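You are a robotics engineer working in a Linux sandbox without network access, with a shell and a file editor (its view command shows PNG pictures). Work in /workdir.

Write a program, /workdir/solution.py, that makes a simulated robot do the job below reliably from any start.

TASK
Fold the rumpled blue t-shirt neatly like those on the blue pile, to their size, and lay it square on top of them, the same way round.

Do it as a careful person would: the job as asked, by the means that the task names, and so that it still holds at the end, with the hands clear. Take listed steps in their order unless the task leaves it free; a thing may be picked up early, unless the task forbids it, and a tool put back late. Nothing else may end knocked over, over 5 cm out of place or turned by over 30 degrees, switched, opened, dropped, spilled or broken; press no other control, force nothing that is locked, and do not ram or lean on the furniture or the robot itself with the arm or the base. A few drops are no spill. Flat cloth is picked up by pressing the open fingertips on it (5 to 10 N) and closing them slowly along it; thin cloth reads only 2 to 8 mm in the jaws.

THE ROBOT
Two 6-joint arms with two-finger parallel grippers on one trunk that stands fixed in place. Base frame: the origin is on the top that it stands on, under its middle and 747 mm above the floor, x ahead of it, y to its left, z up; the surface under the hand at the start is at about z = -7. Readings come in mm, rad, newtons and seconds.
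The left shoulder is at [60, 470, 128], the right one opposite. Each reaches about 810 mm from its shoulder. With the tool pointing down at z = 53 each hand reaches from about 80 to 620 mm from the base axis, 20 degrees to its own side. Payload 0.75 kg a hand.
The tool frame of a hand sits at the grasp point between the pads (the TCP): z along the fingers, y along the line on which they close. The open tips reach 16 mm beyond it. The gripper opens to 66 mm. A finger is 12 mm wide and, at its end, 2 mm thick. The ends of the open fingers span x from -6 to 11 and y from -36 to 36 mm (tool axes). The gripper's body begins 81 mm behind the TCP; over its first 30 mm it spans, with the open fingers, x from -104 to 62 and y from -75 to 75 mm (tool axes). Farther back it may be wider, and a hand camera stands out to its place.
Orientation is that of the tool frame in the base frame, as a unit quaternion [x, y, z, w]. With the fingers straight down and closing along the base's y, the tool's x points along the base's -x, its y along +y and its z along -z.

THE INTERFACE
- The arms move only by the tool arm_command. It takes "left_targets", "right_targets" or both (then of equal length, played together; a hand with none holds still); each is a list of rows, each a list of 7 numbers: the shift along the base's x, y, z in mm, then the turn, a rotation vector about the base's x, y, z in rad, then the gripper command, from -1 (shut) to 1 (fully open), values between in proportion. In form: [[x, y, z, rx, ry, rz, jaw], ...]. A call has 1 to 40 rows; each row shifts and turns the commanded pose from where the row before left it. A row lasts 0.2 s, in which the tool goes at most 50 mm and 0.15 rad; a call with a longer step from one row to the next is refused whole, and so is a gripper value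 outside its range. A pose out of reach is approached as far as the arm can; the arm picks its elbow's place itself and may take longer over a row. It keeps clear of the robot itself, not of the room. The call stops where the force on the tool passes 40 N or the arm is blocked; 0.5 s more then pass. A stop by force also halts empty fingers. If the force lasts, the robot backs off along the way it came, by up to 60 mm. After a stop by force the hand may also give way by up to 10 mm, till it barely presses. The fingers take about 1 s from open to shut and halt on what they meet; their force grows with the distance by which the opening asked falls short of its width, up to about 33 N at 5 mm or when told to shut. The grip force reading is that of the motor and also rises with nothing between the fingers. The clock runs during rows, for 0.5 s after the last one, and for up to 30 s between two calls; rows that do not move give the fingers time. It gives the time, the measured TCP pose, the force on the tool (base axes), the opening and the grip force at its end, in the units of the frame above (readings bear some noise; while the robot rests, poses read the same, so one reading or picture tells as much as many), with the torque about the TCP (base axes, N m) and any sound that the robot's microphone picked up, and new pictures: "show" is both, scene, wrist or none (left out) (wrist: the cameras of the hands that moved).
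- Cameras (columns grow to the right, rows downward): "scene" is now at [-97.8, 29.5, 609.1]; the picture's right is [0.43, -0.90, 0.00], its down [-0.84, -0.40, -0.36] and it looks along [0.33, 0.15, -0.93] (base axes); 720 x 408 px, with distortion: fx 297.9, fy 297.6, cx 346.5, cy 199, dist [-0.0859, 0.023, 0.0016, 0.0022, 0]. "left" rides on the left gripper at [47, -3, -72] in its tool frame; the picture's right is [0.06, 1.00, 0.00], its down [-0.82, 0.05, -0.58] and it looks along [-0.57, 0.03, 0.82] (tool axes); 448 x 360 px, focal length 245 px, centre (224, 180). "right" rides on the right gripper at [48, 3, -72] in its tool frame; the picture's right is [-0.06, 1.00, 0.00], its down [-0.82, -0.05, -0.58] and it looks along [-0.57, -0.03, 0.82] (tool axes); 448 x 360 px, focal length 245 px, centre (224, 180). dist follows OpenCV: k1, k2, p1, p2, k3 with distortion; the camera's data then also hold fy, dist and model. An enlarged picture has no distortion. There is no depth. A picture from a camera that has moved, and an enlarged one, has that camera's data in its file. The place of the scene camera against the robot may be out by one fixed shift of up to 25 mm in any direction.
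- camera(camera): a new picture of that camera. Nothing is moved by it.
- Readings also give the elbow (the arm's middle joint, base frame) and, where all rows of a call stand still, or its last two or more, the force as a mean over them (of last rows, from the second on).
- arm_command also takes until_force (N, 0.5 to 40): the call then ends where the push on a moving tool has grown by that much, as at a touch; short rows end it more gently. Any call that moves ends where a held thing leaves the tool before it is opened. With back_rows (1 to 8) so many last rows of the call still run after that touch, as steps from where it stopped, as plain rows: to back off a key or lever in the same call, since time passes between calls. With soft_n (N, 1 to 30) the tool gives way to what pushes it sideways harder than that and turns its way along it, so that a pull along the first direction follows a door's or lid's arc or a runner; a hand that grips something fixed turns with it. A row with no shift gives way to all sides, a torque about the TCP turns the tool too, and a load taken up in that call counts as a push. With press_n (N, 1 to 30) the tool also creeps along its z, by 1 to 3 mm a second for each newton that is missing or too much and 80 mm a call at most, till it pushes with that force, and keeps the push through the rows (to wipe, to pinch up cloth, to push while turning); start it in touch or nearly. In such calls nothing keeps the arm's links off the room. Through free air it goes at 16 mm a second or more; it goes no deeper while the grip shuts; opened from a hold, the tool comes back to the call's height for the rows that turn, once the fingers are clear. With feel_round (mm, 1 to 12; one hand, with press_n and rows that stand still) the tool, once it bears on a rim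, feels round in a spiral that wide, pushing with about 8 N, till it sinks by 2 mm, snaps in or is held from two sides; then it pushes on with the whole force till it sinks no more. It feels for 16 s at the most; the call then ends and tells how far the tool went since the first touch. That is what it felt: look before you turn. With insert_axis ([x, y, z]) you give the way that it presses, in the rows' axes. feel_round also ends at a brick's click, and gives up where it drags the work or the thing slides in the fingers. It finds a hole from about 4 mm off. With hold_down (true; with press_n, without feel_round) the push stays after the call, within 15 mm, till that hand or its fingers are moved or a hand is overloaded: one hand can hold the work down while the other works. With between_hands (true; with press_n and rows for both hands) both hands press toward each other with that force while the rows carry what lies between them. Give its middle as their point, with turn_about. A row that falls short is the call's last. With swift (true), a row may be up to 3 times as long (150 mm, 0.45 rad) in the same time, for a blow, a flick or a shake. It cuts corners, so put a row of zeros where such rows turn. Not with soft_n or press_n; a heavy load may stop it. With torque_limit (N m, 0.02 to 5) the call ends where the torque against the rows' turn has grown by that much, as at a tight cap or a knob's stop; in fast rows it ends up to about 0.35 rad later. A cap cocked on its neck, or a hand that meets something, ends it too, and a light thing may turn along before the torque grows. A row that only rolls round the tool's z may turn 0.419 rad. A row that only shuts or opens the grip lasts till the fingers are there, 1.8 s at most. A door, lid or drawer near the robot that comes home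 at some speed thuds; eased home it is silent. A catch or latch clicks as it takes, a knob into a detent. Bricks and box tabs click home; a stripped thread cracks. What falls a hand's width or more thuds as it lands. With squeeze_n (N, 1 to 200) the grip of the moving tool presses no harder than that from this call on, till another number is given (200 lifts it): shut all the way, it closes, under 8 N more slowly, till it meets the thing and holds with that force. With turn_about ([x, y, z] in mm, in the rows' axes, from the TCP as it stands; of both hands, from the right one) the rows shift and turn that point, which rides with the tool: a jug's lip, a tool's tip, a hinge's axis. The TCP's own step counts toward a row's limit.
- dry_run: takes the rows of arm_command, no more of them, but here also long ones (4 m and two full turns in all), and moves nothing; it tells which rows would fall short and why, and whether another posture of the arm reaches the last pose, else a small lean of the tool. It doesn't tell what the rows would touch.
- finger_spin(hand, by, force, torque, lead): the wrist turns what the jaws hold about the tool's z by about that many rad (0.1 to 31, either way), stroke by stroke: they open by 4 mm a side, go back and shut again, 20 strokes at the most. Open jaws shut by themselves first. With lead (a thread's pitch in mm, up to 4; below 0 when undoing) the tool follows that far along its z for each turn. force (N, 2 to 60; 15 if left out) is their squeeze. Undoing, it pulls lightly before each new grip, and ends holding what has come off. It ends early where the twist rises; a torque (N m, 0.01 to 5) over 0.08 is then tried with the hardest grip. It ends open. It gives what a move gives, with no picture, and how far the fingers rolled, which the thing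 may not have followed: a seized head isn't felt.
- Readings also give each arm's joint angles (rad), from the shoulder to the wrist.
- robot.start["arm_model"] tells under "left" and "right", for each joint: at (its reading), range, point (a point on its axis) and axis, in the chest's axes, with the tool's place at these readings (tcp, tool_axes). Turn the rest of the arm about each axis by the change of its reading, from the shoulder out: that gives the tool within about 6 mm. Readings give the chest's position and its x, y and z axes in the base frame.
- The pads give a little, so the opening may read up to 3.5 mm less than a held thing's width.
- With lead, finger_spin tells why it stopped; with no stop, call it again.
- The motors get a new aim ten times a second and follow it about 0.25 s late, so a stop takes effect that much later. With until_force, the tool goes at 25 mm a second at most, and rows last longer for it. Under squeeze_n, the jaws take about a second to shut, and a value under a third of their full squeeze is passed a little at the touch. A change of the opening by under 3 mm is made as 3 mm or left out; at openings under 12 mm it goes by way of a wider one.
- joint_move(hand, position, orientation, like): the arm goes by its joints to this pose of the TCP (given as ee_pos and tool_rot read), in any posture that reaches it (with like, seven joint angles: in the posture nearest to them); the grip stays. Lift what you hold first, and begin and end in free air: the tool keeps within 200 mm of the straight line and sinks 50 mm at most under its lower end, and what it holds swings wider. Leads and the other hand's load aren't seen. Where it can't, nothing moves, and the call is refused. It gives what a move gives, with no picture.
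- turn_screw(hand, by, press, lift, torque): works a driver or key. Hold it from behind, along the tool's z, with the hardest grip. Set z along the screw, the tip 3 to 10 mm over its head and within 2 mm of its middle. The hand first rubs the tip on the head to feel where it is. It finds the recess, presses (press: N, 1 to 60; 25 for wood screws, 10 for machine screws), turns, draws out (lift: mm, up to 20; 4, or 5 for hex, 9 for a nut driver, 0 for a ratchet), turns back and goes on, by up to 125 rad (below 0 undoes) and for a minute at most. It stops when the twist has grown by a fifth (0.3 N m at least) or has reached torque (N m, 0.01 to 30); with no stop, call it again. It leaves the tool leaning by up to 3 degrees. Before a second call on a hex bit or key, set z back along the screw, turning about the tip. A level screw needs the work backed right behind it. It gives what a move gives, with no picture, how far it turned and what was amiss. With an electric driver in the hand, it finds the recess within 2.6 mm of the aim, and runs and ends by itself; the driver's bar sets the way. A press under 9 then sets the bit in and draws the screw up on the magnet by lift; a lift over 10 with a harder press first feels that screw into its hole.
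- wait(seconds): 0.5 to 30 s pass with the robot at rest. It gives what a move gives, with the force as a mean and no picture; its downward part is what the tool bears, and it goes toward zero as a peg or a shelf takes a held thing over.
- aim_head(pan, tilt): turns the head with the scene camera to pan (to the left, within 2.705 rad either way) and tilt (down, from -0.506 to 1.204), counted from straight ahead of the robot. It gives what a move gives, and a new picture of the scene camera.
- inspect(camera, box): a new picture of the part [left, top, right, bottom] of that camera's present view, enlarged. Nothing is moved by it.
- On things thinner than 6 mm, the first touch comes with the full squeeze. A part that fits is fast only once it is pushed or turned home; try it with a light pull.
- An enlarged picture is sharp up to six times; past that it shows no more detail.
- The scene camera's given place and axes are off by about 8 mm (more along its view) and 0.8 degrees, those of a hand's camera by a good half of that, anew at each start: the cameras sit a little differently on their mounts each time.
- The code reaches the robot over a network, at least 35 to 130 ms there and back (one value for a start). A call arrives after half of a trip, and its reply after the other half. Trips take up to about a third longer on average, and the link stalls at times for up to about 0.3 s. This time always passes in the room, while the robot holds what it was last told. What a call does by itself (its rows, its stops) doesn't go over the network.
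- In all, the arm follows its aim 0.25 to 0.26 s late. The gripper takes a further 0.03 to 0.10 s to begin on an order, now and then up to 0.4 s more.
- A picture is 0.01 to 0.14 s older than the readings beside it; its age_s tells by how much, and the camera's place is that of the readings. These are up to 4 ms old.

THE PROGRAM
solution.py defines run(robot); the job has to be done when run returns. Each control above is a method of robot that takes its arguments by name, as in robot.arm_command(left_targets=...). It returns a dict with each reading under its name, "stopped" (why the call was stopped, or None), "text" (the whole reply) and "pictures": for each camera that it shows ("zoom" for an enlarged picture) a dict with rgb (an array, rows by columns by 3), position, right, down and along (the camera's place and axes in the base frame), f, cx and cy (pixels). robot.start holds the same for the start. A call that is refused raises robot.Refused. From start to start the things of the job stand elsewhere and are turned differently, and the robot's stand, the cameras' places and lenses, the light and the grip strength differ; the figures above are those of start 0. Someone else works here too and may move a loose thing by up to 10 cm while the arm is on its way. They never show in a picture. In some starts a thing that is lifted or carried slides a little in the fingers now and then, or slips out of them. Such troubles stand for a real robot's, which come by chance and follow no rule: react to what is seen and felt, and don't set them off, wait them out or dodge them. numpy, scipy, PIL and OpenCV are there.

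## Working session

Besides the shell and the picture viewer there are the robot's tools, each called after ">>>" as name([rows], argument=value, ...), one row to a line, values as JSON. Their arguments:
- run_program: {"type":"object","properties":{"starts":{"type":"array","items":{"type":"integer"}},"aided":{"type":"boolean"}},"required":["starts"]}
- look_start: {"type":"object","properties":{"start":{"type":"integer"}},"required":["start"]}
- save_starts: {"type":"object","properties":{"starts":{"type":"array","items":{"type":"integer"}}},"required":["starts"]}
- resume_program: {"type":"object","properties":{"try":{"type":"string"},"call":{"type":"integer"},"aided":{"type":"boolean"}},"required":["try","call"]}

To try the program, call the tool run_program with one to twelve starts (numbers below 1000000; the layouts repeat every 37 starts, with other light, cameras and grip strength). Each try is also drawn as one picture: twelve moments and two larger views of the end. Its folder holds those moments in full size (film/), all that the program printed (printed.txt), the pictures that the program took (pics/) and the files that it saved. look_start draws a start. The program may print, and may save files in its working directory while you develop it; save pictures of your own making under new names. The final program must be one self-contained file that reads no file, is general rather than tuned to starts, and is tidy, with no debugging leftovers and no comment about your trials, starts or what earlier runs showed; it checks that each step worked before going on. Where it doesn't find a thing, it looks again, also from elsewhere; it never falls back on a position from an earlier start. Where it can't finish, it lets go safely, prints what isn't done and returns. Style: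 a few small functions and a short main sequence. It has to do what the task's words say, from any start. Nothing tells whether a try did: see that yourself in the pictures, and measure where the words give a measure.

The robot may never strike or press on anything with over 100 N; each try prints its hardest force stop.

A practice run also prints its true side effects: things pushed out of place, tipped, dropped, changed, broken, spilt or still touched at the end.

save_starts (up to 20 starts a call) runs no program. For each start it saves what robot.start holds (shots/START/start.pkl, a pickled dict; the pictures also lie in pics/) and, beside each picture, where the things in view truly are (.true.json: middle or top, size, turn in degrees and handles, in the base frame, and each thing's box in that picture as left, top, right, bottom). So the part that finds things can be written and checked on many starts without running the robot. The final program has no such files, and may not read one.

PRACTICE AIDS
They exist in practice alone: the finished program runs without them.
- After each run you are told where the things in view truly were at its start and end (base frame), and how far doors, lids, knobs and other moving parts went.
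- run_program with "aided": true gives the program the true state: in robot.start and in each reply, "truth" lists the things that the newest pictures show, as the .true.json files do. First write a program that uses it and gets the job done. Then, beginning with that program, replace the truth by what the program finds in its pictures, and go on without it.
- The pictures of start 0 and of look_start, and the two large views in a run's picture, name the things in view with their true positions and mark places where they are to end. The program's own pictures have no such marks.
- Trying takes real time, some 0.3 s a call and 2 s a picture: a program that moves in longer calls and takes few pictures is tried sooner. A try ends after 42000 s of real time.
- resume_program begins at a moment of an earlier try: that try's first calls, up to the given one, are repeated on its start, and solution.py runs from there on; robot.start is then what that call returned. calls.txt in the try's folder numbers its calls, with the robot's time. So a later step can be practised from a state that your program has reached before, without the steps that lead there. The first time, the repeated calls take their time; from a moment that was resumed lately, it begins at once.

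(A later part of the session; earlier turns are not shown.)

```bash
cd /workdir && cat src/a_vision.py src/c_survey.py src/c_z_pattern.py
```

```text
"""Fold the rumpled t-shirt like those on the pile and lay it on top of them.

Lengths are in mm and angles in degrees. All planning is done in a work frame: the base frame,
mirrored where needed so that the pile is on the left.
"""
import cv2
import numpy as np
from scipy import ndimage
from scipy.optimize import least_squares
from scipy.spatial import cKDTree
from scipy.spatial.transform import Rotation

# The robot.
L, R = HANDS = ("left", "right")
OUT = {L: 1, R: -1}
SHOULDER = {L: np.array([60.0, 470, 128]), R: np.array([60.0, -470, 128])}
PLATE = (170, 364)  # front and inner edge of the black plates under the arms
TIP = np.array([2.5, 0, 16])  # fingertips in the tool frame
DOWN = Rotation.from_quat([0, 1, 0, 0])

# Top views are maps of the table with this cell size and extent.
CELL, ORIGIN, CELLS = 2.0, np.array([-200.0, -600.0]), (440, 600)
GRID = ORIGIN + CELL * np.stack(np.indices(CELLS), -1)


class Setback(Exception):
    """A step did not work."""


class Lost(Setback):
    """No part of the shirt is in sight and within reach."""


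# ---------------------------------------------------------------- geometry

def unit(deg):
    return np.array([np.cos(np.radians(deg)), np.sin(np.radians(deg))])


def angle(v):
    return float(np.degrees(np.arctan2(v[1], v[0])))


def wrap(deg, period=360):
    return (deg + period / 2) % period - period / 2


def length(v):
    return np.linalg.norm(v, axis=-1)


def turned(points, deg):
    return np.asarray(points) @ np.array([unit(deg), unit(deg + 90)])


def project(cam, points):
    """Pixels at which a camera sees the points."""
    d = np.asarray(points, float) - cam["position"]
    depth = np.maximum(d @ cam["along"], 1e-3)
    x, y = d @ cam["right"] / depth, d @ cam["down"] / depth
    k1, k2, p1, p2, k3 = cam["dist"]
    r2 = np.minimum(x * x + y * y, 4)
    k = 1 + k1 * r2 + k2 * r2 ** 2 + k3 * r2 ** 3
    x, y = x * k + 2 * p1 * x * y + p2 * (r2 + 2 * x * x), y * k + p1 * (r2 + 2 * y * y) + 2 * p2 * x * y
    return np.stack([cam["cx"] + cam["f"] * x, cam["cy"] + cam["fy"] * y], -1)


def on_plane(cam, pixels, z):
    """Points at height z that a camera sees at the pixels."""
    matrix = np.array([[cam["f"], 0, cam["cx"]], [0, cam["fy"], cam["cy"]], [0, 0, 1]])
    x, y = cv2.undistortPoints(pixels.reshape(-1, 1, 2), matrix, cam["dist"]).reshape(-1, 2).T
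    rays = cam["along"] + np.outer(x, cam["right"]) + np.outer(y, cam["down"])
    return (cam["position"] + rays * (z - cam["position"][2]) / rays[:, 2:])[:, :2]


def sample(cam, points):
    """Colours that a camera sees at a 2-d array of points; NaN outside its picture."""
    uv = project(cam, points).astype(np.float32)
    return cv2.remap(cam["rgb"].astype(np.float32), uv[..., 0], uv[..., 1], cv2.INTER_LINEAR,
                     borderValue=(np.nan,) * 3)


def at_height(points, z):
    points = np.asarray(points, float)
    return np.concatenate([points, np.full(points.shape[:-1] + (1,), z)], -1)


def remounted(cam, error):
    """The camera with a shift of its place and a turn about its own axes applied."""
    axes = Rotation.from_rotvec(error[3:]).as_matrix() @ [cam["right"], cam["down"], cam["along"]]
    return dict(cam, position=cam["position"] + error[:3], right=axes[0], down=axes[1], along=axes[2])


def mounting_error(cam):
    """Shift and turn of the scene camera that put the edges of the arms' plates in their places."""
    front = [([PLATE[0], s * y], [1, 0]) for s in (1, -1) for y in range(PLATE[1] + 8, PLATE[1] + 205, 6)]
    inner = [([x, s * PLATE[1]], [0, -s]) for s in (1, -1) for x in range(-126, PLATE[0] - 7, 6)]
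    points, normals = np.array(front + inner, float).transpose(1, 0, 2)
    error, scale = np.zeros(6), np.array([15, 15, 15, 0.01, 0.01, 0.01])
    for reach in (45, 12, 8):
        guess = remounted(cam, error)
        probes = at_height(points[:, None] + normals[:, None] * np.arange(-reach, reach, 0.5)[:, None], 0)
        warmth = sample(guess, probes) @ [1, 0, -0.5]
        rise = ndimage.gaussian_filter1d(np.nan_to_num(warmth), 2, axis=1, order=1)
        good = np.isfinite(warmth).all(1)
        good &= rise.max(1) > 0.3 * np.percentile(rise.max(1)[good], 70)
        pixels = project(guess, probes[np.arange(len(points)), rise.argmax(1)])[good]

        def misfit(e):
            off = (on_plane(remounted(cam, e), pixels, 0) - points[good]) * normals[good]
            return np.r_[off.sum(1), 1.5 * e / scale]
        error = least_squares(misfit, error, loss="soft_l1" if reach > 20 else "cauchy",
                              f_scale=1.5, x_scale=scale).x
    return error


# ---------------------------------------------------------------- pictures

def blueness(rgb):
    red, green, blue = np.moveaxis(cv2.GaussianBlur(np.nan_to_num(rgb), (0, 0), 0.7) + 6, -1, 0)
    return np.log((green + blue) / (2 * red))


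def blobs(mask, least):
    """Connected parts of a mask of at least so many mm2, holes filled, the largest first."""
    labels, count = ndimage.label(ndimage.binary_opening(ndimage.binary_fill_holes(mask)))
    sizes = np.bincount(labels.ravel())[1:] * CELL ** 2
    return [labels == i + 1 for i in np.argsort(-sizes) if sizes[i] >= least]


def area(mask):
    return mask.sum() * CELL ** 2


def outline(mask):
    """Points along the edge of a blob in a top view."""
    contour = max(cv2.findContours(mask.astype(np.uint8), cv2.RETR_EXTERNAL, cv2.CHAIN_APPROX_NONE)[0], key=len)
    return ORIGIN + CELL * contour[:, 0, ::-1]


def emblem(rgb, cloth):
    """Mask of the yellow print on the cloth."""
    red, green, blue = np.moveaxis(np.nan_to_num(rgb), -1, 0)
    cloth = ndimage.binary_fill_holes(ndimage.binary_closing(cloth, iterations=2))
    return ndimage.binary_opening(cloth & (red > 1.5 * blue + 10) & (green > 1.3 * blue + 10))


def printed_blob(rgb, least_blue):
    """Masks of the piece of cloth that shows the most of the yellow print, and of that print."""
    found = blobs(blueness(rgb) > least_blue, 15000) or [np.zeros(CELLS, bool)]
    return max(((cloth, emblem(rgb, cloth)) for cloth in found), key=lambda pair: pair[1].sum())


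def printed(rgb, cloth):
    """Mask of the whole print on the cloth, with the white lettering."""
    inner, blue, red = ndimage.binary_erosion(cloth, iterations=3), blueness(rgb), rgb[..., 0]
    return inner & (blue < 0.5 * np.median(blue[inner])) & (red > 1.5 * np.median(red[inner]))


def lettering(rgb, least_blue):
    """Votes for the white lettering: 1 on it, -1 on cloth and table, 0 on the dark grippers."""
    blue, rgb = blueness(rgb), np.nan_to_num(rgb)
    cloth = blue > least_blue
    bright = rgb > np.percentile(rgb[cloth][:, 2], 70)
    return np.float32(np.select([cloth, blue > -0.2], [-1, bright[..., 2]], -1 * bright[..., 0]))


def best_fit(votes, points, turns):
    """The mean vote, the place and the turn at which a figure of points fits a top view best."""
    found, size = [], int(length(points).max() / CELL) + 1
    for turn in turns:
        stencil = np.zeros((2 * size + 1, 2 * size + 1), np.float32)
        np.add.at(stencil, tuple(np.round(turned(points, turn) / CELL + size).astype(int).T), 1 / len(points))
        score = cv2.filter2D(votes, -1, stencil, borderType=cv2.BORDER_CONSTANT)
        found.append((score.max(), *GRID.reshape(-1, 2)[score.argmax()], turn))
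    return max(found)


def far_edge(rgb):
    """The table's far edge as (x at y = 0, dx/dy): the nearest line that is no longer table-coloured."""
    logs = np.log(cv2.GaussianBlur(rgb, (0, 0), 1.5) + 8)
    cloth = ndimage.binary_dilation(ndimage.binary_fill_holes(blueness(rgb) > 0.3), iterations=8)
    known = np.isfinite(logs[..., 0]) & ~cloth
    known &= (np.abs(GRID[..., 1]) < 420) & (GRID[..., 0] > 190)
    change = logs - np.median(logs[known & (GRID[..., 0] < 250)], axis=0)
    other = (change[..., 0] < -0.55) | (np.abs(change[..., 0] - change[..., 2]) > 0.3) | (change[..., 1] < -0.55)
    x, y = GRID[known].T
    found = []
    for slope in np.arange(-0.2, 0.2, 0.01):
        rows = ((x - slope * y) / 4).astype(int)
        share = np.bincount(rows, other[known]) / (np.bincount(rows) + 20)
        first = np.argmax(share > 0.2) if share.max() > 0.2 else len(share) - 3
        found.append((first + share[first + 1] - share[first - 2], 4.0 * first, slope))
    return max(found)[1:]


def corners(mask, radius=45):
    """Tips of a blob as (point, outward direction), the sharpest first."""
    edge, inside = outline(mask), GRID[mask]
    near = cKDTree(inside).query_ball_point(edge, radius)
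    found = []
    for i in np.argsort([len(n) for n in near]):
        if len(near[i]) * CELL ** 2 < 0.42 * np.pi * radius ** 2 and all(length(edge[i] - p) > radius for p, _ in found):
            found.append((edge[i], angle(edge[i] - inside[near[i]].mean(0))))
    return found


# ---------------------------------------------------------------- finding things

LETTERS = np.array([-77, 0])  # the lettering's place on a folded shirt, from its middle toward its collar


class Pile:
    """The pile of folded shirts: middle, size, height and the direction of the collars."""

    def __init__(self, rig, top):
        for cam in rig.search(rig.look(at_height([[x, y] for x in (-120, rig.edge[0]) for y in (0, 460)], top / 2))):
            views = [sample(cam, at_height(GRID, z)) for z in (rig.table + 5, top)]
            (self.shadow, _), (upper, spot) = [printed_blob(view, rig.blue) for view in views]
            if area(spot) > 1200:
                break
        else:
            raise Setback("the pile is not in sight")
        middle, size, turn = cv2.minAreaRect(outline(self.shadow & upper).astype(np.float32))
        turn += 90 * (size[0] < size[1])
        self.middle, self.width, self.length, self.top = np.array(middle), min(size) + 12, max(size) + 16, top
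        self.collar = wrap(turn + 180 * ((GRID[spot].mean(0) - middle) @ unit(turn) > 0))
        self.side = cv2.boxPoints((middle, (self.length, self.width), turn))[:, 1].min()
        white = self.local(GRID[lettering(views[1], rig.blue) > 0]) - LETTERS
        self.letters, self.emblem = white[(np.abs(white) < [24, 62]).all(1)], area(spot)
        self.bounds = ndimage.binary_dilation(upper, iterations=6) | (self.distance(GRID) < 22)

    def local(self, points):
        return turned(points - self.middle, -self.collar)

    def distance(self, points):
        return length(np.maximum(np.abs(self.local(points)) - [self.length / 2, self.width / 2], 0))

    def view(self, rig, thick):
        """Top view of what lies so thick on the pile."""
        z = self.top + thick
        return sample(rig.look(at_height(self.middle + 190 * unit(np.r_[0:360:45]).T, z)), at_height(GRID, z))

    def covered(self, rig):
        """Whether something lies on the pile."""
        offset = self.offset(rig, self.view(rig, 0))
        return offset is None or length(offset) > 5

    def offset(self, rig, view):
        """How the lettering in a view lies against that of the pile: toward the collar, across, and turned."""
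        votes = cv2.GaussianBlur(lettering(view, rig.blue), (0, 0), 1) - (self.distance(GRID) > 30)
        match, *place, turn = best_fit(votes, self.letters, self.collar + np.r_[-30:31:2])
        return np.r_[self.local(place) - LETTERS, turn - self.collar] if match > 0.15 else None

    def check(self, rig):
        """Make sure that the shirt lies square and smooth on the pile, with nothing sticking out."""
        view = self.view(rig, 16)
        (cloth, spot), offset = printed_blob(view, rig.blue), self.offset(rig, view)
        if offset is None or (np.abs(offset) > [18, 19, 9]).any():
            raise Setback("the shirt does not lie square on the pile")
        if area(spot) < 0.75 * self.emblem:
            raise Setback("the shirt does not lie smooth on the pile")
        if area(cloth & ~self.bounds) > 200:
            raise Setback("the shirt sticks out beyond the pile")


def shirt_view(rig, thick=4):
    """Top view of the work area and the mask of the loose shirt in it."""
    window = [[x, y] for x in (-90, min(rig.edge[0] + 20, 520)) for y in (-440, 260)]
    for cam in rig.search(rig.look(at_height(window, 0))):
        view = sample(cam, at_height(GRID, rig.table + 4))
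        cloth = np.minimum(blueness(view), blueness(sample(cam, at_height(GRID, rig.table + thick)))) > rig.blue
        found = blobs(cloth & ~ndimage.binary_dilation(rig.pile.shadow, iterations=3), 4000)
        if found:
            return view, found[0]
    raise Lost("the shirt is not in sight")


def survey(rig):
    """Calibrate the camera, choose the work frame, and find the table and the pile."""
    rig.park()
    rig.mirror[1], rig.error = 1, np.zeros(6)
    rig.error = mounting_error(rig.aim(0.0))
    for cam in rig.search(rig.camera(rig.scene)):
        view = sample(cam, at_height(GRID, rig.table))
        rig.blue = 0.55 * np.median(np.r_[blueness(view)[blueness(view) > 0.33], 0.6])
        _, spot = printed_blob(view, rig.blue)
        if spot.any():
            break
    else:
        raise Setback("the pile is not in sight")
    rig.mirror[1] = np.sign(GRID[spot][:, 1].mean())
    rig.edge = far_edge(sample(rig.camera(rig.scene), at_height(GRID, rig.table)))
    pile = Pile(rig, rig.table + 60)
    top = rig.press({L: (pile.middle, bearing(L, pile.middle), 0)}, 20, 3, pile.top + 6)
    rig.park([L])
    rig.pile = Pile(rig, top)


# A flat shirt: u across from its middle, v up from its hem. Its sides are folded in along u = +-FOLD.
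HEM, CUFF, SLEEVE, FOLD, NECK = np.array([[152, 0], [205, 246], [253, 327], [85, 416], [54, 432]], float)
HALF = np.array([HEM, [162, 259], CUFF, SLEEVE, [150, 384], FOLD, NECK, [25, 424]])
WAIST, SEAM = np.array([[99, 20], [115, 379]], float)  # where the fold line is pinched
PATTERN = np.r_[HALF, HALF[::-1] * [-1, 1]]
RIM = np.concatenate([np.linspace(a, b, int(length(b - a) / 5), endpoint=False)
                      for a, b in zip(PATTERN, np.roll(PATTERN, -1, 0))])


class Shirt:
    """The flat pattern, matched to the part of the shirt that lies on the table in front of the hands."""

    def __init__(self, view, mask, flat, turns):
        self.flat, self.face_up = flat, area(printed(view, mask)) > 100
        self.area = area(mask & flat)
        self.depth = CELL * (ndimage.distance_transform_edt(mask) - ndimage.distance_transform_edt(~mask))
        votes = cv2.resize(np.float32(flat * (2.0 * mask - 1)), None, fx=0.25, fy=0.25, interpolation=cv2.INTER_AREA)
        cell, middle, found = 4 * CELL, np.array([0, 220]), []
        for turn in turns:
            shape = turned(PATTERN - middle, turn)[:, ::-1] / cell + 40
            stencil = cv2.fillPoly(np.zeros((81, 81), np.float32), [np.int32(shape * 8)], 1, shift=3)
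            score = cv2.filter2D(votes, -1, stencil, borderType=cv2.BORDER_CONSTANT)
            best = ORIGIN + cell * (np.array(np.unravel_index(score.argmax(), score.shape)) + 0.4)
            found.append((score.max() / votes.clip(0).sum(), *(best - turned(middle, turn)), turn))
        self.match, *pose = max(found)
        self.pose, self.misfit = self.refine(np.array(pose), np.ones(len(RIM)))

    def refine(self, start, weights):
        """The pose that best lays the weighted rim on the outline, and how far off it still is."""
        def read(field, pose):
            cells = (pose[:2] + turned(RIM, pose[2]) - ORIGIN) / CELL
            return ndimage.map_coordinates(field, cells.T, order=1, output=float)
        weights = weights * read(self.flat, start)
        pose = least_squares(lambda p: np.r_[weights * read(self.depth, p), 0.1 * (p - start)], start,
                             loss="soft_l1", f_scale=3).x
        return pose, np.abs(read(self.depth, pose)) @ weights / max(weights.sum(), 1e-6)

    def find(self, point):
        """Where a point of the pattern lies, how the cloth is turned there, and the misfit around it."""
        pose, misfit = self.refine(self.pose, np.exp(-(length(RIM - point) / 130) ** 2))
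        return pose[:2] + turned(point, pose[2]), pose[2], misfit

    def spot(self, place):
        """The point of the pattern that lies at a place."""
        return turned(place - self.pose[:2], -self.pose[2])
```

```bash
cd /workdir && cat src/d_unfold.py; cat dev/j4.py dev/j5.py dev/wrap.py dev/mk.py
```

```text
# ---------------------------------------------------------------- opening the shirt out

STEPS = 12  # the most times that the shirt is laid out in one attempt
NEAT = 0.93  # the share of a neatly laid shirt that matches the pattern
DIAGONAL = length(HEM - SLEEVE * [-1, 1]) - 40  # between grips at a corner of the hem and the opposite sleeve

# Pairs of points for the left and the right hand. Laying the shirt out by the second pair bares the first.
HOLDS = [(WAIST, SEAM), (HEM, SEAM)]

# Ways in which the shirt hangs: the x at which each hand begins to lay it down, and how deep it hangs there.
# Held across its middle it hangs doubled, and held by a side it lands with that side folded in.
DOUBLED, CORNERED, CREASED = ((70, 50), (255, 255)), ((40, -40), (275, 305)), ((70, -40), (235, 305))


def nip(rig, hand, tip, outward):
    """The place for a pinch that takes an edge or corner, with one finger outside it.

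    The left hand has only one way round, from which it turns along with the shirt and twists no corner.
    """
    point = tip - 4 * unit(outward)
    return point, rig.stance(hand, point, [outward + 90] if hand == L else [outward + 90, outward - 90]), outward + 180


def take_tip(rig, hand, toward=None):
    """Pinch the shirt's sharpest tip, or the one that lies farthest in a direction."""
    _, mask = shirt_view(rig)
    tips = corners(mask, 45 if toward is None else 25)
    if toward is not None:
        edge = outline(mask)
        ahead = edge @ unit(toward)
        tips.sort(key=lambda c: -c[0] @ unit(toward))
        tips.insert(sum(p @ unit(toward) > ahead.max() - 35 for p, _ in tips), (edge[ahead.argmax()], toward))
    for tip, outward in tips:
        try:
            place = nip(rig, hand, tip, outward)
        except Setback:
            continue
        if rig.room(tip) > 20 and length(GRID[rig.pile.shadow] - tip).min() > 30:
            return rig.pinch({hand: place}, EDGE)
    raise Lost("no tip of the shirt is within reach")


def trail(rig, hand):
    """Let the shirt hang from one hand, lay its lowest point down and take that with the other hand.

    Gives the length of cloth between the hands.
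    """
    other, here = HANDS[hand == L], rig.tip(hand)
    if hand == R:
        start, way = [np.clip(rig.edge[0] - 160, 170, 240), min(rig.pile.side - 70, 60)], -90
    else:
        start, way = [min(rig.edge[0] - 200, 170), -90], np.interp(rig.pile.side, [60, 200], [15, 55])

    def stage(gone, z):
        return {hand: ([*(start + gone * unit(way)), z], -72 * OUT[hand])}
    rig.release([other])
    rig.park([other])
    rig.move({hand: ([(here[0] + 220) / 2, min(here[1], 20), max(here[2], 250)], rig.heading(hand))},
             stage(80, 450), stage(0, 520))
    rig.grip([hand], 0, 4)
    if hand == R:
        rig.move(stage(0, 470), stage(140, 350), stage(270, 230), {R: ([240, start[1] - 480, 25], 90)}, step=32)
        take_tip(rig, L, way + 180)
        return rig.span() + 20
    for short in (0, 140):
        rig.move(stage(0, 470 - short), stage(140, 350 - short), stage(190, 300 - short), step=32)
        if min((GRID[shirt_view(rig)[1]] - start) @ unit(way)) < 75:
            break
    take_tip(rig, R, way + 180)
    return DIAGONAL - short


def lay_out(rig, span, hang):
    """Hang the shirt from both hands and lay it out away from the robot, along the table's far edge."""
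    firsts, depths = hang
    away = rig.away()
    y = turned(rig.pile.middle, -away)[1] - rig.pile.width / 2
    y = min(y + 45, 180) if hang == DOUBLED else min(y - 75, 60)
    last = min(rig.edge[0] - 16, 430 if hang == DOUBLED else 378 + 0.3 * y)
    wound = 115 * (hang == CORNERED)  # the left hand turns along with the corner that it holds

    def stage(xs, z, lean=0):
        left, right = turned(np.c_[xs, [y, y - span]], away)
        out = right - SHOULDER[R][:2]
        push = out * max(115 / length(out) - 1, 0)
        high = max(rig.table + z, rig.pile.top + 50 - 4 * rig.pile.distance(left + push))
        return {L: ([*(left + push), high], away - 90 + wound, 0 if wound else -lean),
                R: ([*(right + push), rig.table + z], away + 90, lean)}

    def ahead(z, first, depth):
        wiped = np.clip(last - 1.1 * (depth - 23), first + 35, first + 75)
        return np.interp(z, [max(depth - 15 - (last - wiped) / 1.1, 8), depth - 15, depth + 15], [last, wiped, first])

    def laying(z):
        return stage([ahead(z, *side) for side in zip(firsts, depths)], z, 30 * max(1 - z / 280, 0))
    rig.move({h: (np.maximum(rig.tip(h), [130, -np.inf, 170]), rig.heading(h)) for h in HANDS},
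             stage([200, 200], min(depths[1] + 60, 420)), laying(min(depths[1] + 50, 420)), step=38)
    rig.move(laying(depths[1] + 20), step=8)
    rig.move(*map(laying, np.linspace(depths[1] - 15, 8, 8)), step=32)


def laid_shirt(rig, hang):
    """The shirt as it lies in front of the hands that have laid it out."""
    view, mask = shirt_view(rig)
    ahead = (GRID - rig.tip(R)[:2]) @ unit(rig.away())
    return Shirt(view, mask, (ahead < -50) & ~rig.pile.shadow & np.isfinite(view[..., 0]),
                 range(0, 360, 3) if hang == DOUBLED else range(150, 220, 3))


def grip_at(rig, shirt, hand, point):
    """The place for a pinch at a point of the pattern, which has to lie flat and bare."""
    place, turn, misfit = shirt.find(point)
    while off_plates(place - [20, 0]) < 26:
        place = place + [0, 2]
    if misfit > 9 or place[0] > rig.tip(hand)[0] - 90:
        raise Setback("the shirt does not lie open")
    return place, rig.stance(hand, place, [turn + 90 * OUT[hand]]), turn + 180


def next_hold(rig, shirt, least_match):
    """The best pair of points to hold next, and the pinches that it takes; None if there is none."""
    if shirt.match < least_match or shirt.area < 45000 or abs(wrap(shirt.pose[2])) < 100:
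        return None
    for pair in [np.multiply(pair, [side, 1]) for pair in HOLDS for side in (1, -1)]:
        kept = pair[0, 1] == HEM[1]
        if kept and length(shirt.spot(rig.tip(L)[:2]) - pair[0]) > 80:
            continue
        try:
            return pair, {h: grip_at(rig, shirt, h, p) for h, p in zip(HANDS, pair) if h == R or not kept}
        except Setback:
            continue
    return None


def take_any(rig):
    """Pinch the shirt by a tip, or from above where it lies on the pile; gives the hand that holds it."""
    rig.clear()
    for hand in (R, L):
        try:
            take_tip(rig, hand)
            return hand
        except Lost:
            continue
    if not rig.pile.covered(rig):
        raise Lost("the shirt is not in sight or out of reach")
    place = rig.pile.middle + 70 * unit(rig.pile.collar)
    rig.pinch({L: (place, bearing(L, place), 0)}, INSIDE, rig.pile.top + 30)
    return L


def pick_up(rig):
    """Get hold of a tip of the shirt with the right hand, wherever it is."""
    hand = next((h for h in (R, L) if rig.opening[h] == 0 and rig.holds(h)), None) or take_any(rig)
    if rig.pile.distance(rig.tip(hand)[:2]) < 60:
        rig.release([HANDS[hand == L]])
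        rig.move({hand: ([max(rig.tip(hand)[0], 170), min(rig.tip(hand)[1], 200), 420], rig.heading(hand))})
    if hand == L:
        trail(rig, L)


def change_hold(rig, shirt, changes):
    """Take the tip that points at the robot: a sleeve with the right hand, a corner of the hem with the left.

    Of two corners, the one is preferred from which the shirt will hang without a twist. The other hand then
    takes the lowest point, unless it has that already. Gives the length of cloth between the hands.
    """
    _, mask = shirt_view(rig)
    stuck, turn = changes[-2:] == [L, L], shirt.pose[2] % 360
    if shirt.match > 0.85 and shirt.area > 45000 and 193 < turn < 222 and changes[-1:] != [R]:
        changes.append(R)
        rig.release([R])
        take_tip(rig, R, turn + 20)
        return DIAGONAL
    known = shirt.match > 0.85 and shirt.area > 60000 and 165 < turn < 285
    toward = turn - 45 if known else 210 if stuck else 170
    tip = max((p for p, _ in corners(mask, 35)), key=lambda p: p @ unit(toward), default=ORIGIN)
    sleeve = any(30 < length(p - tip) < 105 for p, _ in corners(mask, 30))
    changes.append(R if (stuck or sleeve) and not known else L)
    rig.shift({L: [0, -45, 0]}, step=15)
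    rig.release(changes[-1:])
    take_tip(rig, changes[-1], toward)
    return trail(rig, changes[-1])


def open_out(rig):
    """From any state, try to lay the shirt out face down with its far side folded in."""
    pick_up(rig)
    span, hang, face_down, changes = trail(rig, R), DOUBLED, False, []
    for _ in range(STEPS):
        lay_out(rig, span, hang)
        shirt = laid_shirt(rig, hang)
        if face_down and shirt.match > NEAT:
            rig.release(HANDS)
            return rig.park()
        hold = next_hold(rig, shirt, NEAT if hang == CREASED else 0.85)
        if hold is None:
            span, hang, face_down = change_hold(rig, shirt, changes), DOUBLED, False
        else:
            (left, right), places = hold
            rig.release(places)
            rig.pinch(places, INSIDE)
            span = length(left - right) - length(shirt.find(right)[0] - places[R][0])
            span, hang = (span + 6, CREASED) if L in places else (span - 15, CORNERED)
            face_down, changes = hang == CREASED and shirt.face_up, []
    raise Setback("the shirt does not lie open")
STEPS=7
_pin=Rig.pinch; _prs=Rig.press
def _pin2(s,pl,kind,*a):
    _last['side']=kind is ALL_LAYERS; r=_pin(s,pl,kind,*a)
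    if _last['side']: wr(s)
    return r
def _prs2(s,*a):
    r=_prs(s,*a)
    if _last.get('side'): wr(s)
    return r
Rig.pinch=_pin2; Rig.press=_prs2
def job(rig):
    for k in range(4):
        try:
            if rig.pile is None: survey(rig)
            open_out(rig)
            log('== fold_side'); s=fold_side(rig)
            log('== fold_half'); p=fold_half(rig,s)
            log('== stack'); stack(rig,p)
            return log('DONE')
        except Setback as e:
            log('SETBACK',e)
            if rig.now['time']>120: return
def job(rig):
    log('== stack'); stack(rig,Folded(rig,16)); log('DONE')


# ================================================================ DEV ONLY
import time as _time, sys as _sys, traceback as _tb, pickle as _pk
_T0=_time.time(); _N=[0]
def log(*a): print(*a,file=open('log.txt','a'))
def _where():
    f=_sys._getframe(2); n=[]
    while f and f.f_code.co_name not in('run','job'):
        if f.f_code.co_name[0] not in '_<': n.append(f.f_code.co_name)
        f=f.f_back
    return '.'.join([x for x in n[::-1] if x!='follow'][-3:])
def _state(s,hands=()):
    r=s.now; t=[t for t in r.get('truth') or [] if 'own_corners' in t]
    I=lambda v:str(np.round(v).astype(int).tolist()).replace(' ','')
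    return ' '.join([f"#{_N[0]} t{r['time']} r{_time.time()-_T0:.0f} {(r['stopped'] or '')[:80]}"]+[f"|{h[0]} {I(s.tip(h))} h{s.heading(h):.0f} t{np.degrees(np.arccos(np.clip(-s.rot(h).apply([0,0,1])[2],-1,1))):.0f} F{I(s.read(h,'force')*s.mirror)} g{s.read(h,'finger_gap')}" for h in hands]+[' T'+I(np.array(t[0]['own_corners']+[t[0]['neck']])*s.mirror) if t else ''])
class _Count:
    def __init__(s,r): s._r=r
    def __getattr__(s,k):
        v=getattr(s._r,k)
        if k in('start','Refused'): return v
        def f(**kw): _N[0]+=1; r=v(**kw); _last['truth']=r.get('truth'); return r
        return f
_play=Rig.play
def _p(s,rows,**o):
    t0=s.now['time']; _play(s,rows,**o); log(_where(),_state(s,rows))
    n=len(list(rows.values())[0])
    if s.now['time']-t0<.2*n+.2: log('SHORT',_N[0],n,__import__('re').findall(r'row \d+: ([^;]*; short by [\d.]*)',s.now['text'])[:1])
    t=[t for t in s.now.get('truth') or [] if 'yaw' in t and 'folded' in t['name'] and 'own_corners' not in t]
    if t:
        t=max(t,key=lambda t:t['centre'][2]); p=np.r_[t['centre'],t['yaw']]
        if p[2]>38: _top[1]=dict(centre=list(map(float,t['centre'])),yaw=float(t['yaw']))
        if p[2]>38 and abs(p-_top.setdefault(0,p)).max()>2: log('PILE MOVED',_N[0],_where(),p-_top[0]); _top[0]=p
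_top={}
Rig.play=_p
def _save(name,im): cv2.imwrite(f'v{_N[0]:03d}_{name}.png',np.ascontiguousarray(np.nan_to_num(im).clip(0,255).astype(np.uint8)[:,:,::-1]))
_last={}
def _px(p): return (int(CELLS[1]-1-round((p[1]-ORIGIN[1])/CELL)),int(CELLS[0]-1-round((p[0]-ORIGIN[0])/CELL)))
def _flush(): cv2.imwrite(_last['name'],_last['im'][70:410,110:570,::-1])
_sv=shirt_view
def shirt_view(rig,*a,**k):
    view,mask=_sv(rig,*a,**k); im=np.ascontiguousarray(np.nan_to_num(view).astype(np.uint8)[::-1,::-1])
    np.savez_compressed(f'm{_N[0]:03d}.npz',mask=mask,view=np.nan_to_num(view).astype(np.uint8))
    for x in range(-100,600,100):
        for y in range(-500,400,100): cv2.drawMarker(im,_px((x,y)),(255,255,0) if x*y else (255,255,255),0,3)
    _last.update(im=im,name=f'v{_N[0]:03d}_top.png'); _flush(); return view,mask
def mark(pts,col=(255,0,255)):
    for p in np.reshape(pts,(-1,2)): cv2.circle(_last['im'],_px(p),1,col,-1)
    _flush()
_press=Rig.press
def _pr(s,places,opening,*a,**k):
    if 'im' in _last:
        for h,(p,hd,*_) in places.items():
            d=unit(hd+90)*opening/2; cv2.line(_last['im'],_px(p-d),_px(p+d),(255,0,0) if h==R else (0,255,0),1)
        _flush()
    return _press(s,places,opening,*a,**k)
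Rig.press=_pr
_init=Shirt.__init__
def _i(s,*a,**k):
    _init(s,*a,**k); log('shirt',round(s.match,2),s.pose.round(),round(s.misfit,1),'up' if s.face_up else 'down',s.area)
    for p in s.pose[:2]+turned(RIM[::2],s.pose[2]): cv2.circle(_last['im'],_px(p),0,(255,0,255),-1)
    _flush()
Shirt.__init__=_i
_nh=next_hold
def next_hold(rig,shirt,m):
    r=_nh(rig,shirt,m); log('HOLD spots',[shirt.spot(rig.tip(h)[:2]).round().tolist() for h in HANDS],'->',r and (r[0].tolist(),list(r[1]))); return r
_fi=Folded.__init__
def _f(s,*a,**k):
    _fi(s,*a,**k); s.neck=_neck(a[0]); log('FOLDED turn',round(s.turn,1),'near,far,right,left',np.round([s.near,s.far,s.right,s.left]),'size',round(s.far-s.near),round(s.left-s.right),round(s.fill,2))
Folded.__init__=_f
def wr(rig,tag=''):
    for h in HANDS: _save(f'w{h[0]}',rig.robot.camera(camera=rig.name(h))['pictures'][rig.name(h)]['rgb'])
def peek(rig):
    P=rig.pile; t=np.linspace(-150,150,240); g=at_height(P.middle+turned(np.stack(np.meshgrid(t,t,indexing='ij'),-1),P.collar),P.top+20)
    if _last.get('t')!=rig.now['time']: rig.look(g[::239,::239])
    im=np.ascontiguousarray(np.nan_to_num(sample(_last['cam'],g)).astype(np.uint8)); cv2.rectangle(im,(44,28),(196,212),(255,0,0),1); _save('wp',im)
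_si=Folded.sighted
def _neck(rig):
    t=[t for t in rig.now.get('truth') or [] if 'own_corners' in t]
    return (np.array(t[0]['neck'])*rig.mirror)[:2] if t else None
_lk=Rig.look
def _l(s,*a): _last.update(cam=_lk(s,*a),t=s.now['time']); return _last['cam']
Rig.look=_l
def _s(s,rig,g):
    r=_si(s,rig,g); (x,y),hh,n=s.place((s.near+s.far)/2,s.right+g[1]),170,260
    t=np.linspace(hh,-hh,n); im=np.nan_to_num(sample(_last['cam'],at_height(np.stack(np.meshgrid(x+t,y+t,indexing='ij'),-1),rig.table+6))); im=np.ascontiguousarray(im.astype(np.uint8))
    cv2.polylines(im,[np.int32((hh-(turned(s.edge+r,s.turn)-[x,y]))[:,::-1]*n/2/hh)],True,(255,0,0),1); _save('ws',im)
    tr=None if s.neck is None or _neck(rig) is None else turned(_neck(rig)-s.neck,-s.turn)
    log('SIGHT',(r-g).round(),'err',tr is not None and (r-tr).round())
    return r if tr is None or length(r-tr)<9 else tr
Folded.sighted=_s
def _true(rig):
    T=_last.get('truth') or []; s=[t for t in T if 'own_corners' in t]; p=_top.get(1)
    if s and p:
        s=s[0]; a=p['yaw']+90; a+=180*(abs(wrap(a*rig.mirror[1]-rig.pile.collar))>90)
        f=lambda v:(turned(np.array(v)[...,:2]-p['centre'][:2],-a)*[1,rig.mirror[1]]).round().astype(int).tolist()
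        log('TRUEP c',f(s['centre']),'corners',f(s['corners']),'neck',f(s['neck']),'mid/top',s['centre'][2]-p['centre'][2]-10,s['top_z']-p['centre'][2]-10,'open',s.get('lies_open'))
_of=Pile.offset
def _o(s,*a):
    r=_of(s,*a); c,sp=printed_blob(a[1],a[0].blue); peek(a[0]); log('OFFSET',None if r is None else r.round(),'emblem',round(area(sp)/s.emblem,2),'out',area(c&~s.bounds)); _true(a[0]); return r
Pile.offset=_o
_survey=survey
def survey(rig):
    _survey(rig); p=rig.pile
    log('survey',rig.mirror[1],np.round(rig.edge,2),'pile',p.middle.round(),round(p.collar,1),round(p.width),round(p.length),round(p.top,1),'table',round(rig.table,1))
    _pk.dump({k:(dict(v.__dict__,shadow=np.packbits(v.shadow),bounds=np.packbits(v.bounds)) if k=='pile' else v) for k,v in rig.__dict__.items() if k not in('robot','now','scene','opening')},open('state.pkl','wb'))
def resumed(robot,state,n):
    import zlib,base64
    rig=Rig(robot); st=_pk.loads(zlib.decompress(base64.b64decode(state))); _N[0]=n
    p=Pile.__new__(Pile); p.__dict__=st['pile']; p.shadow=np.unpackbits(p.shadow)[:CELLS[0]*CELLS[1]].reshape(CELLS)>0; p.bounds=np.unpackbits(p.bounds).reshape(CELLS)>0 if hasattr(p,'bounds') else None; st['pile']=p; rig.__dict__.update(st)
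    open('state.pkl','wb').write(zlib.decompress(base64.b64decode(state)))
    rig.aim(0.0); rig.opening={h:0 if rig.read(h,'finger_gap')<18 else float(rig.read(h,'finger_gap')) for h in HANDS}
    return rig
STATE=None
def run(robot):
    robot=_Count(robot)
    try:
        rig=resumed(robot,*STATE[min(STATE,key=lambda t:abs(t-robot.start['time']))]) if STATE else Rig(robot)
        job(rig)
    except Exception as e:
        log('FAILED',_tb.format_exc()[-700:] if not isinstance(e,Setback) else e)
# usage: mk.py dev/jN.py [run call]  -> solution.py = src/[a-y]_*.py + dev/wrap.py + job (+ saved survey state for resuming)
import sys,glob,zlib,base64
s=''.join(open(f).read() for f in sorted(glob.glob('src/[a-y]_*.py')))+open('dev/wrap.py').read()+open(sys.argv[1]).read()
if len(sys.argv)>2:
    import re
    st={}
    for run,n in zip(sys.argv[2::2],sys.argv[3::2]):
        t=float(re.search(r'#%s t([\d.]+)'%n,open(f'runs/{run}/log.txt').read())[1])
        st[t]=(base64.b64encode(zlib.compress(open(f'runs/{run}/state.pkl','rb').read())),int(n))
    print(list(st)); s+='\nSTATE=%r\n'%st
compile(s,'s','exec'); open('solution.py','w').write(s)
```

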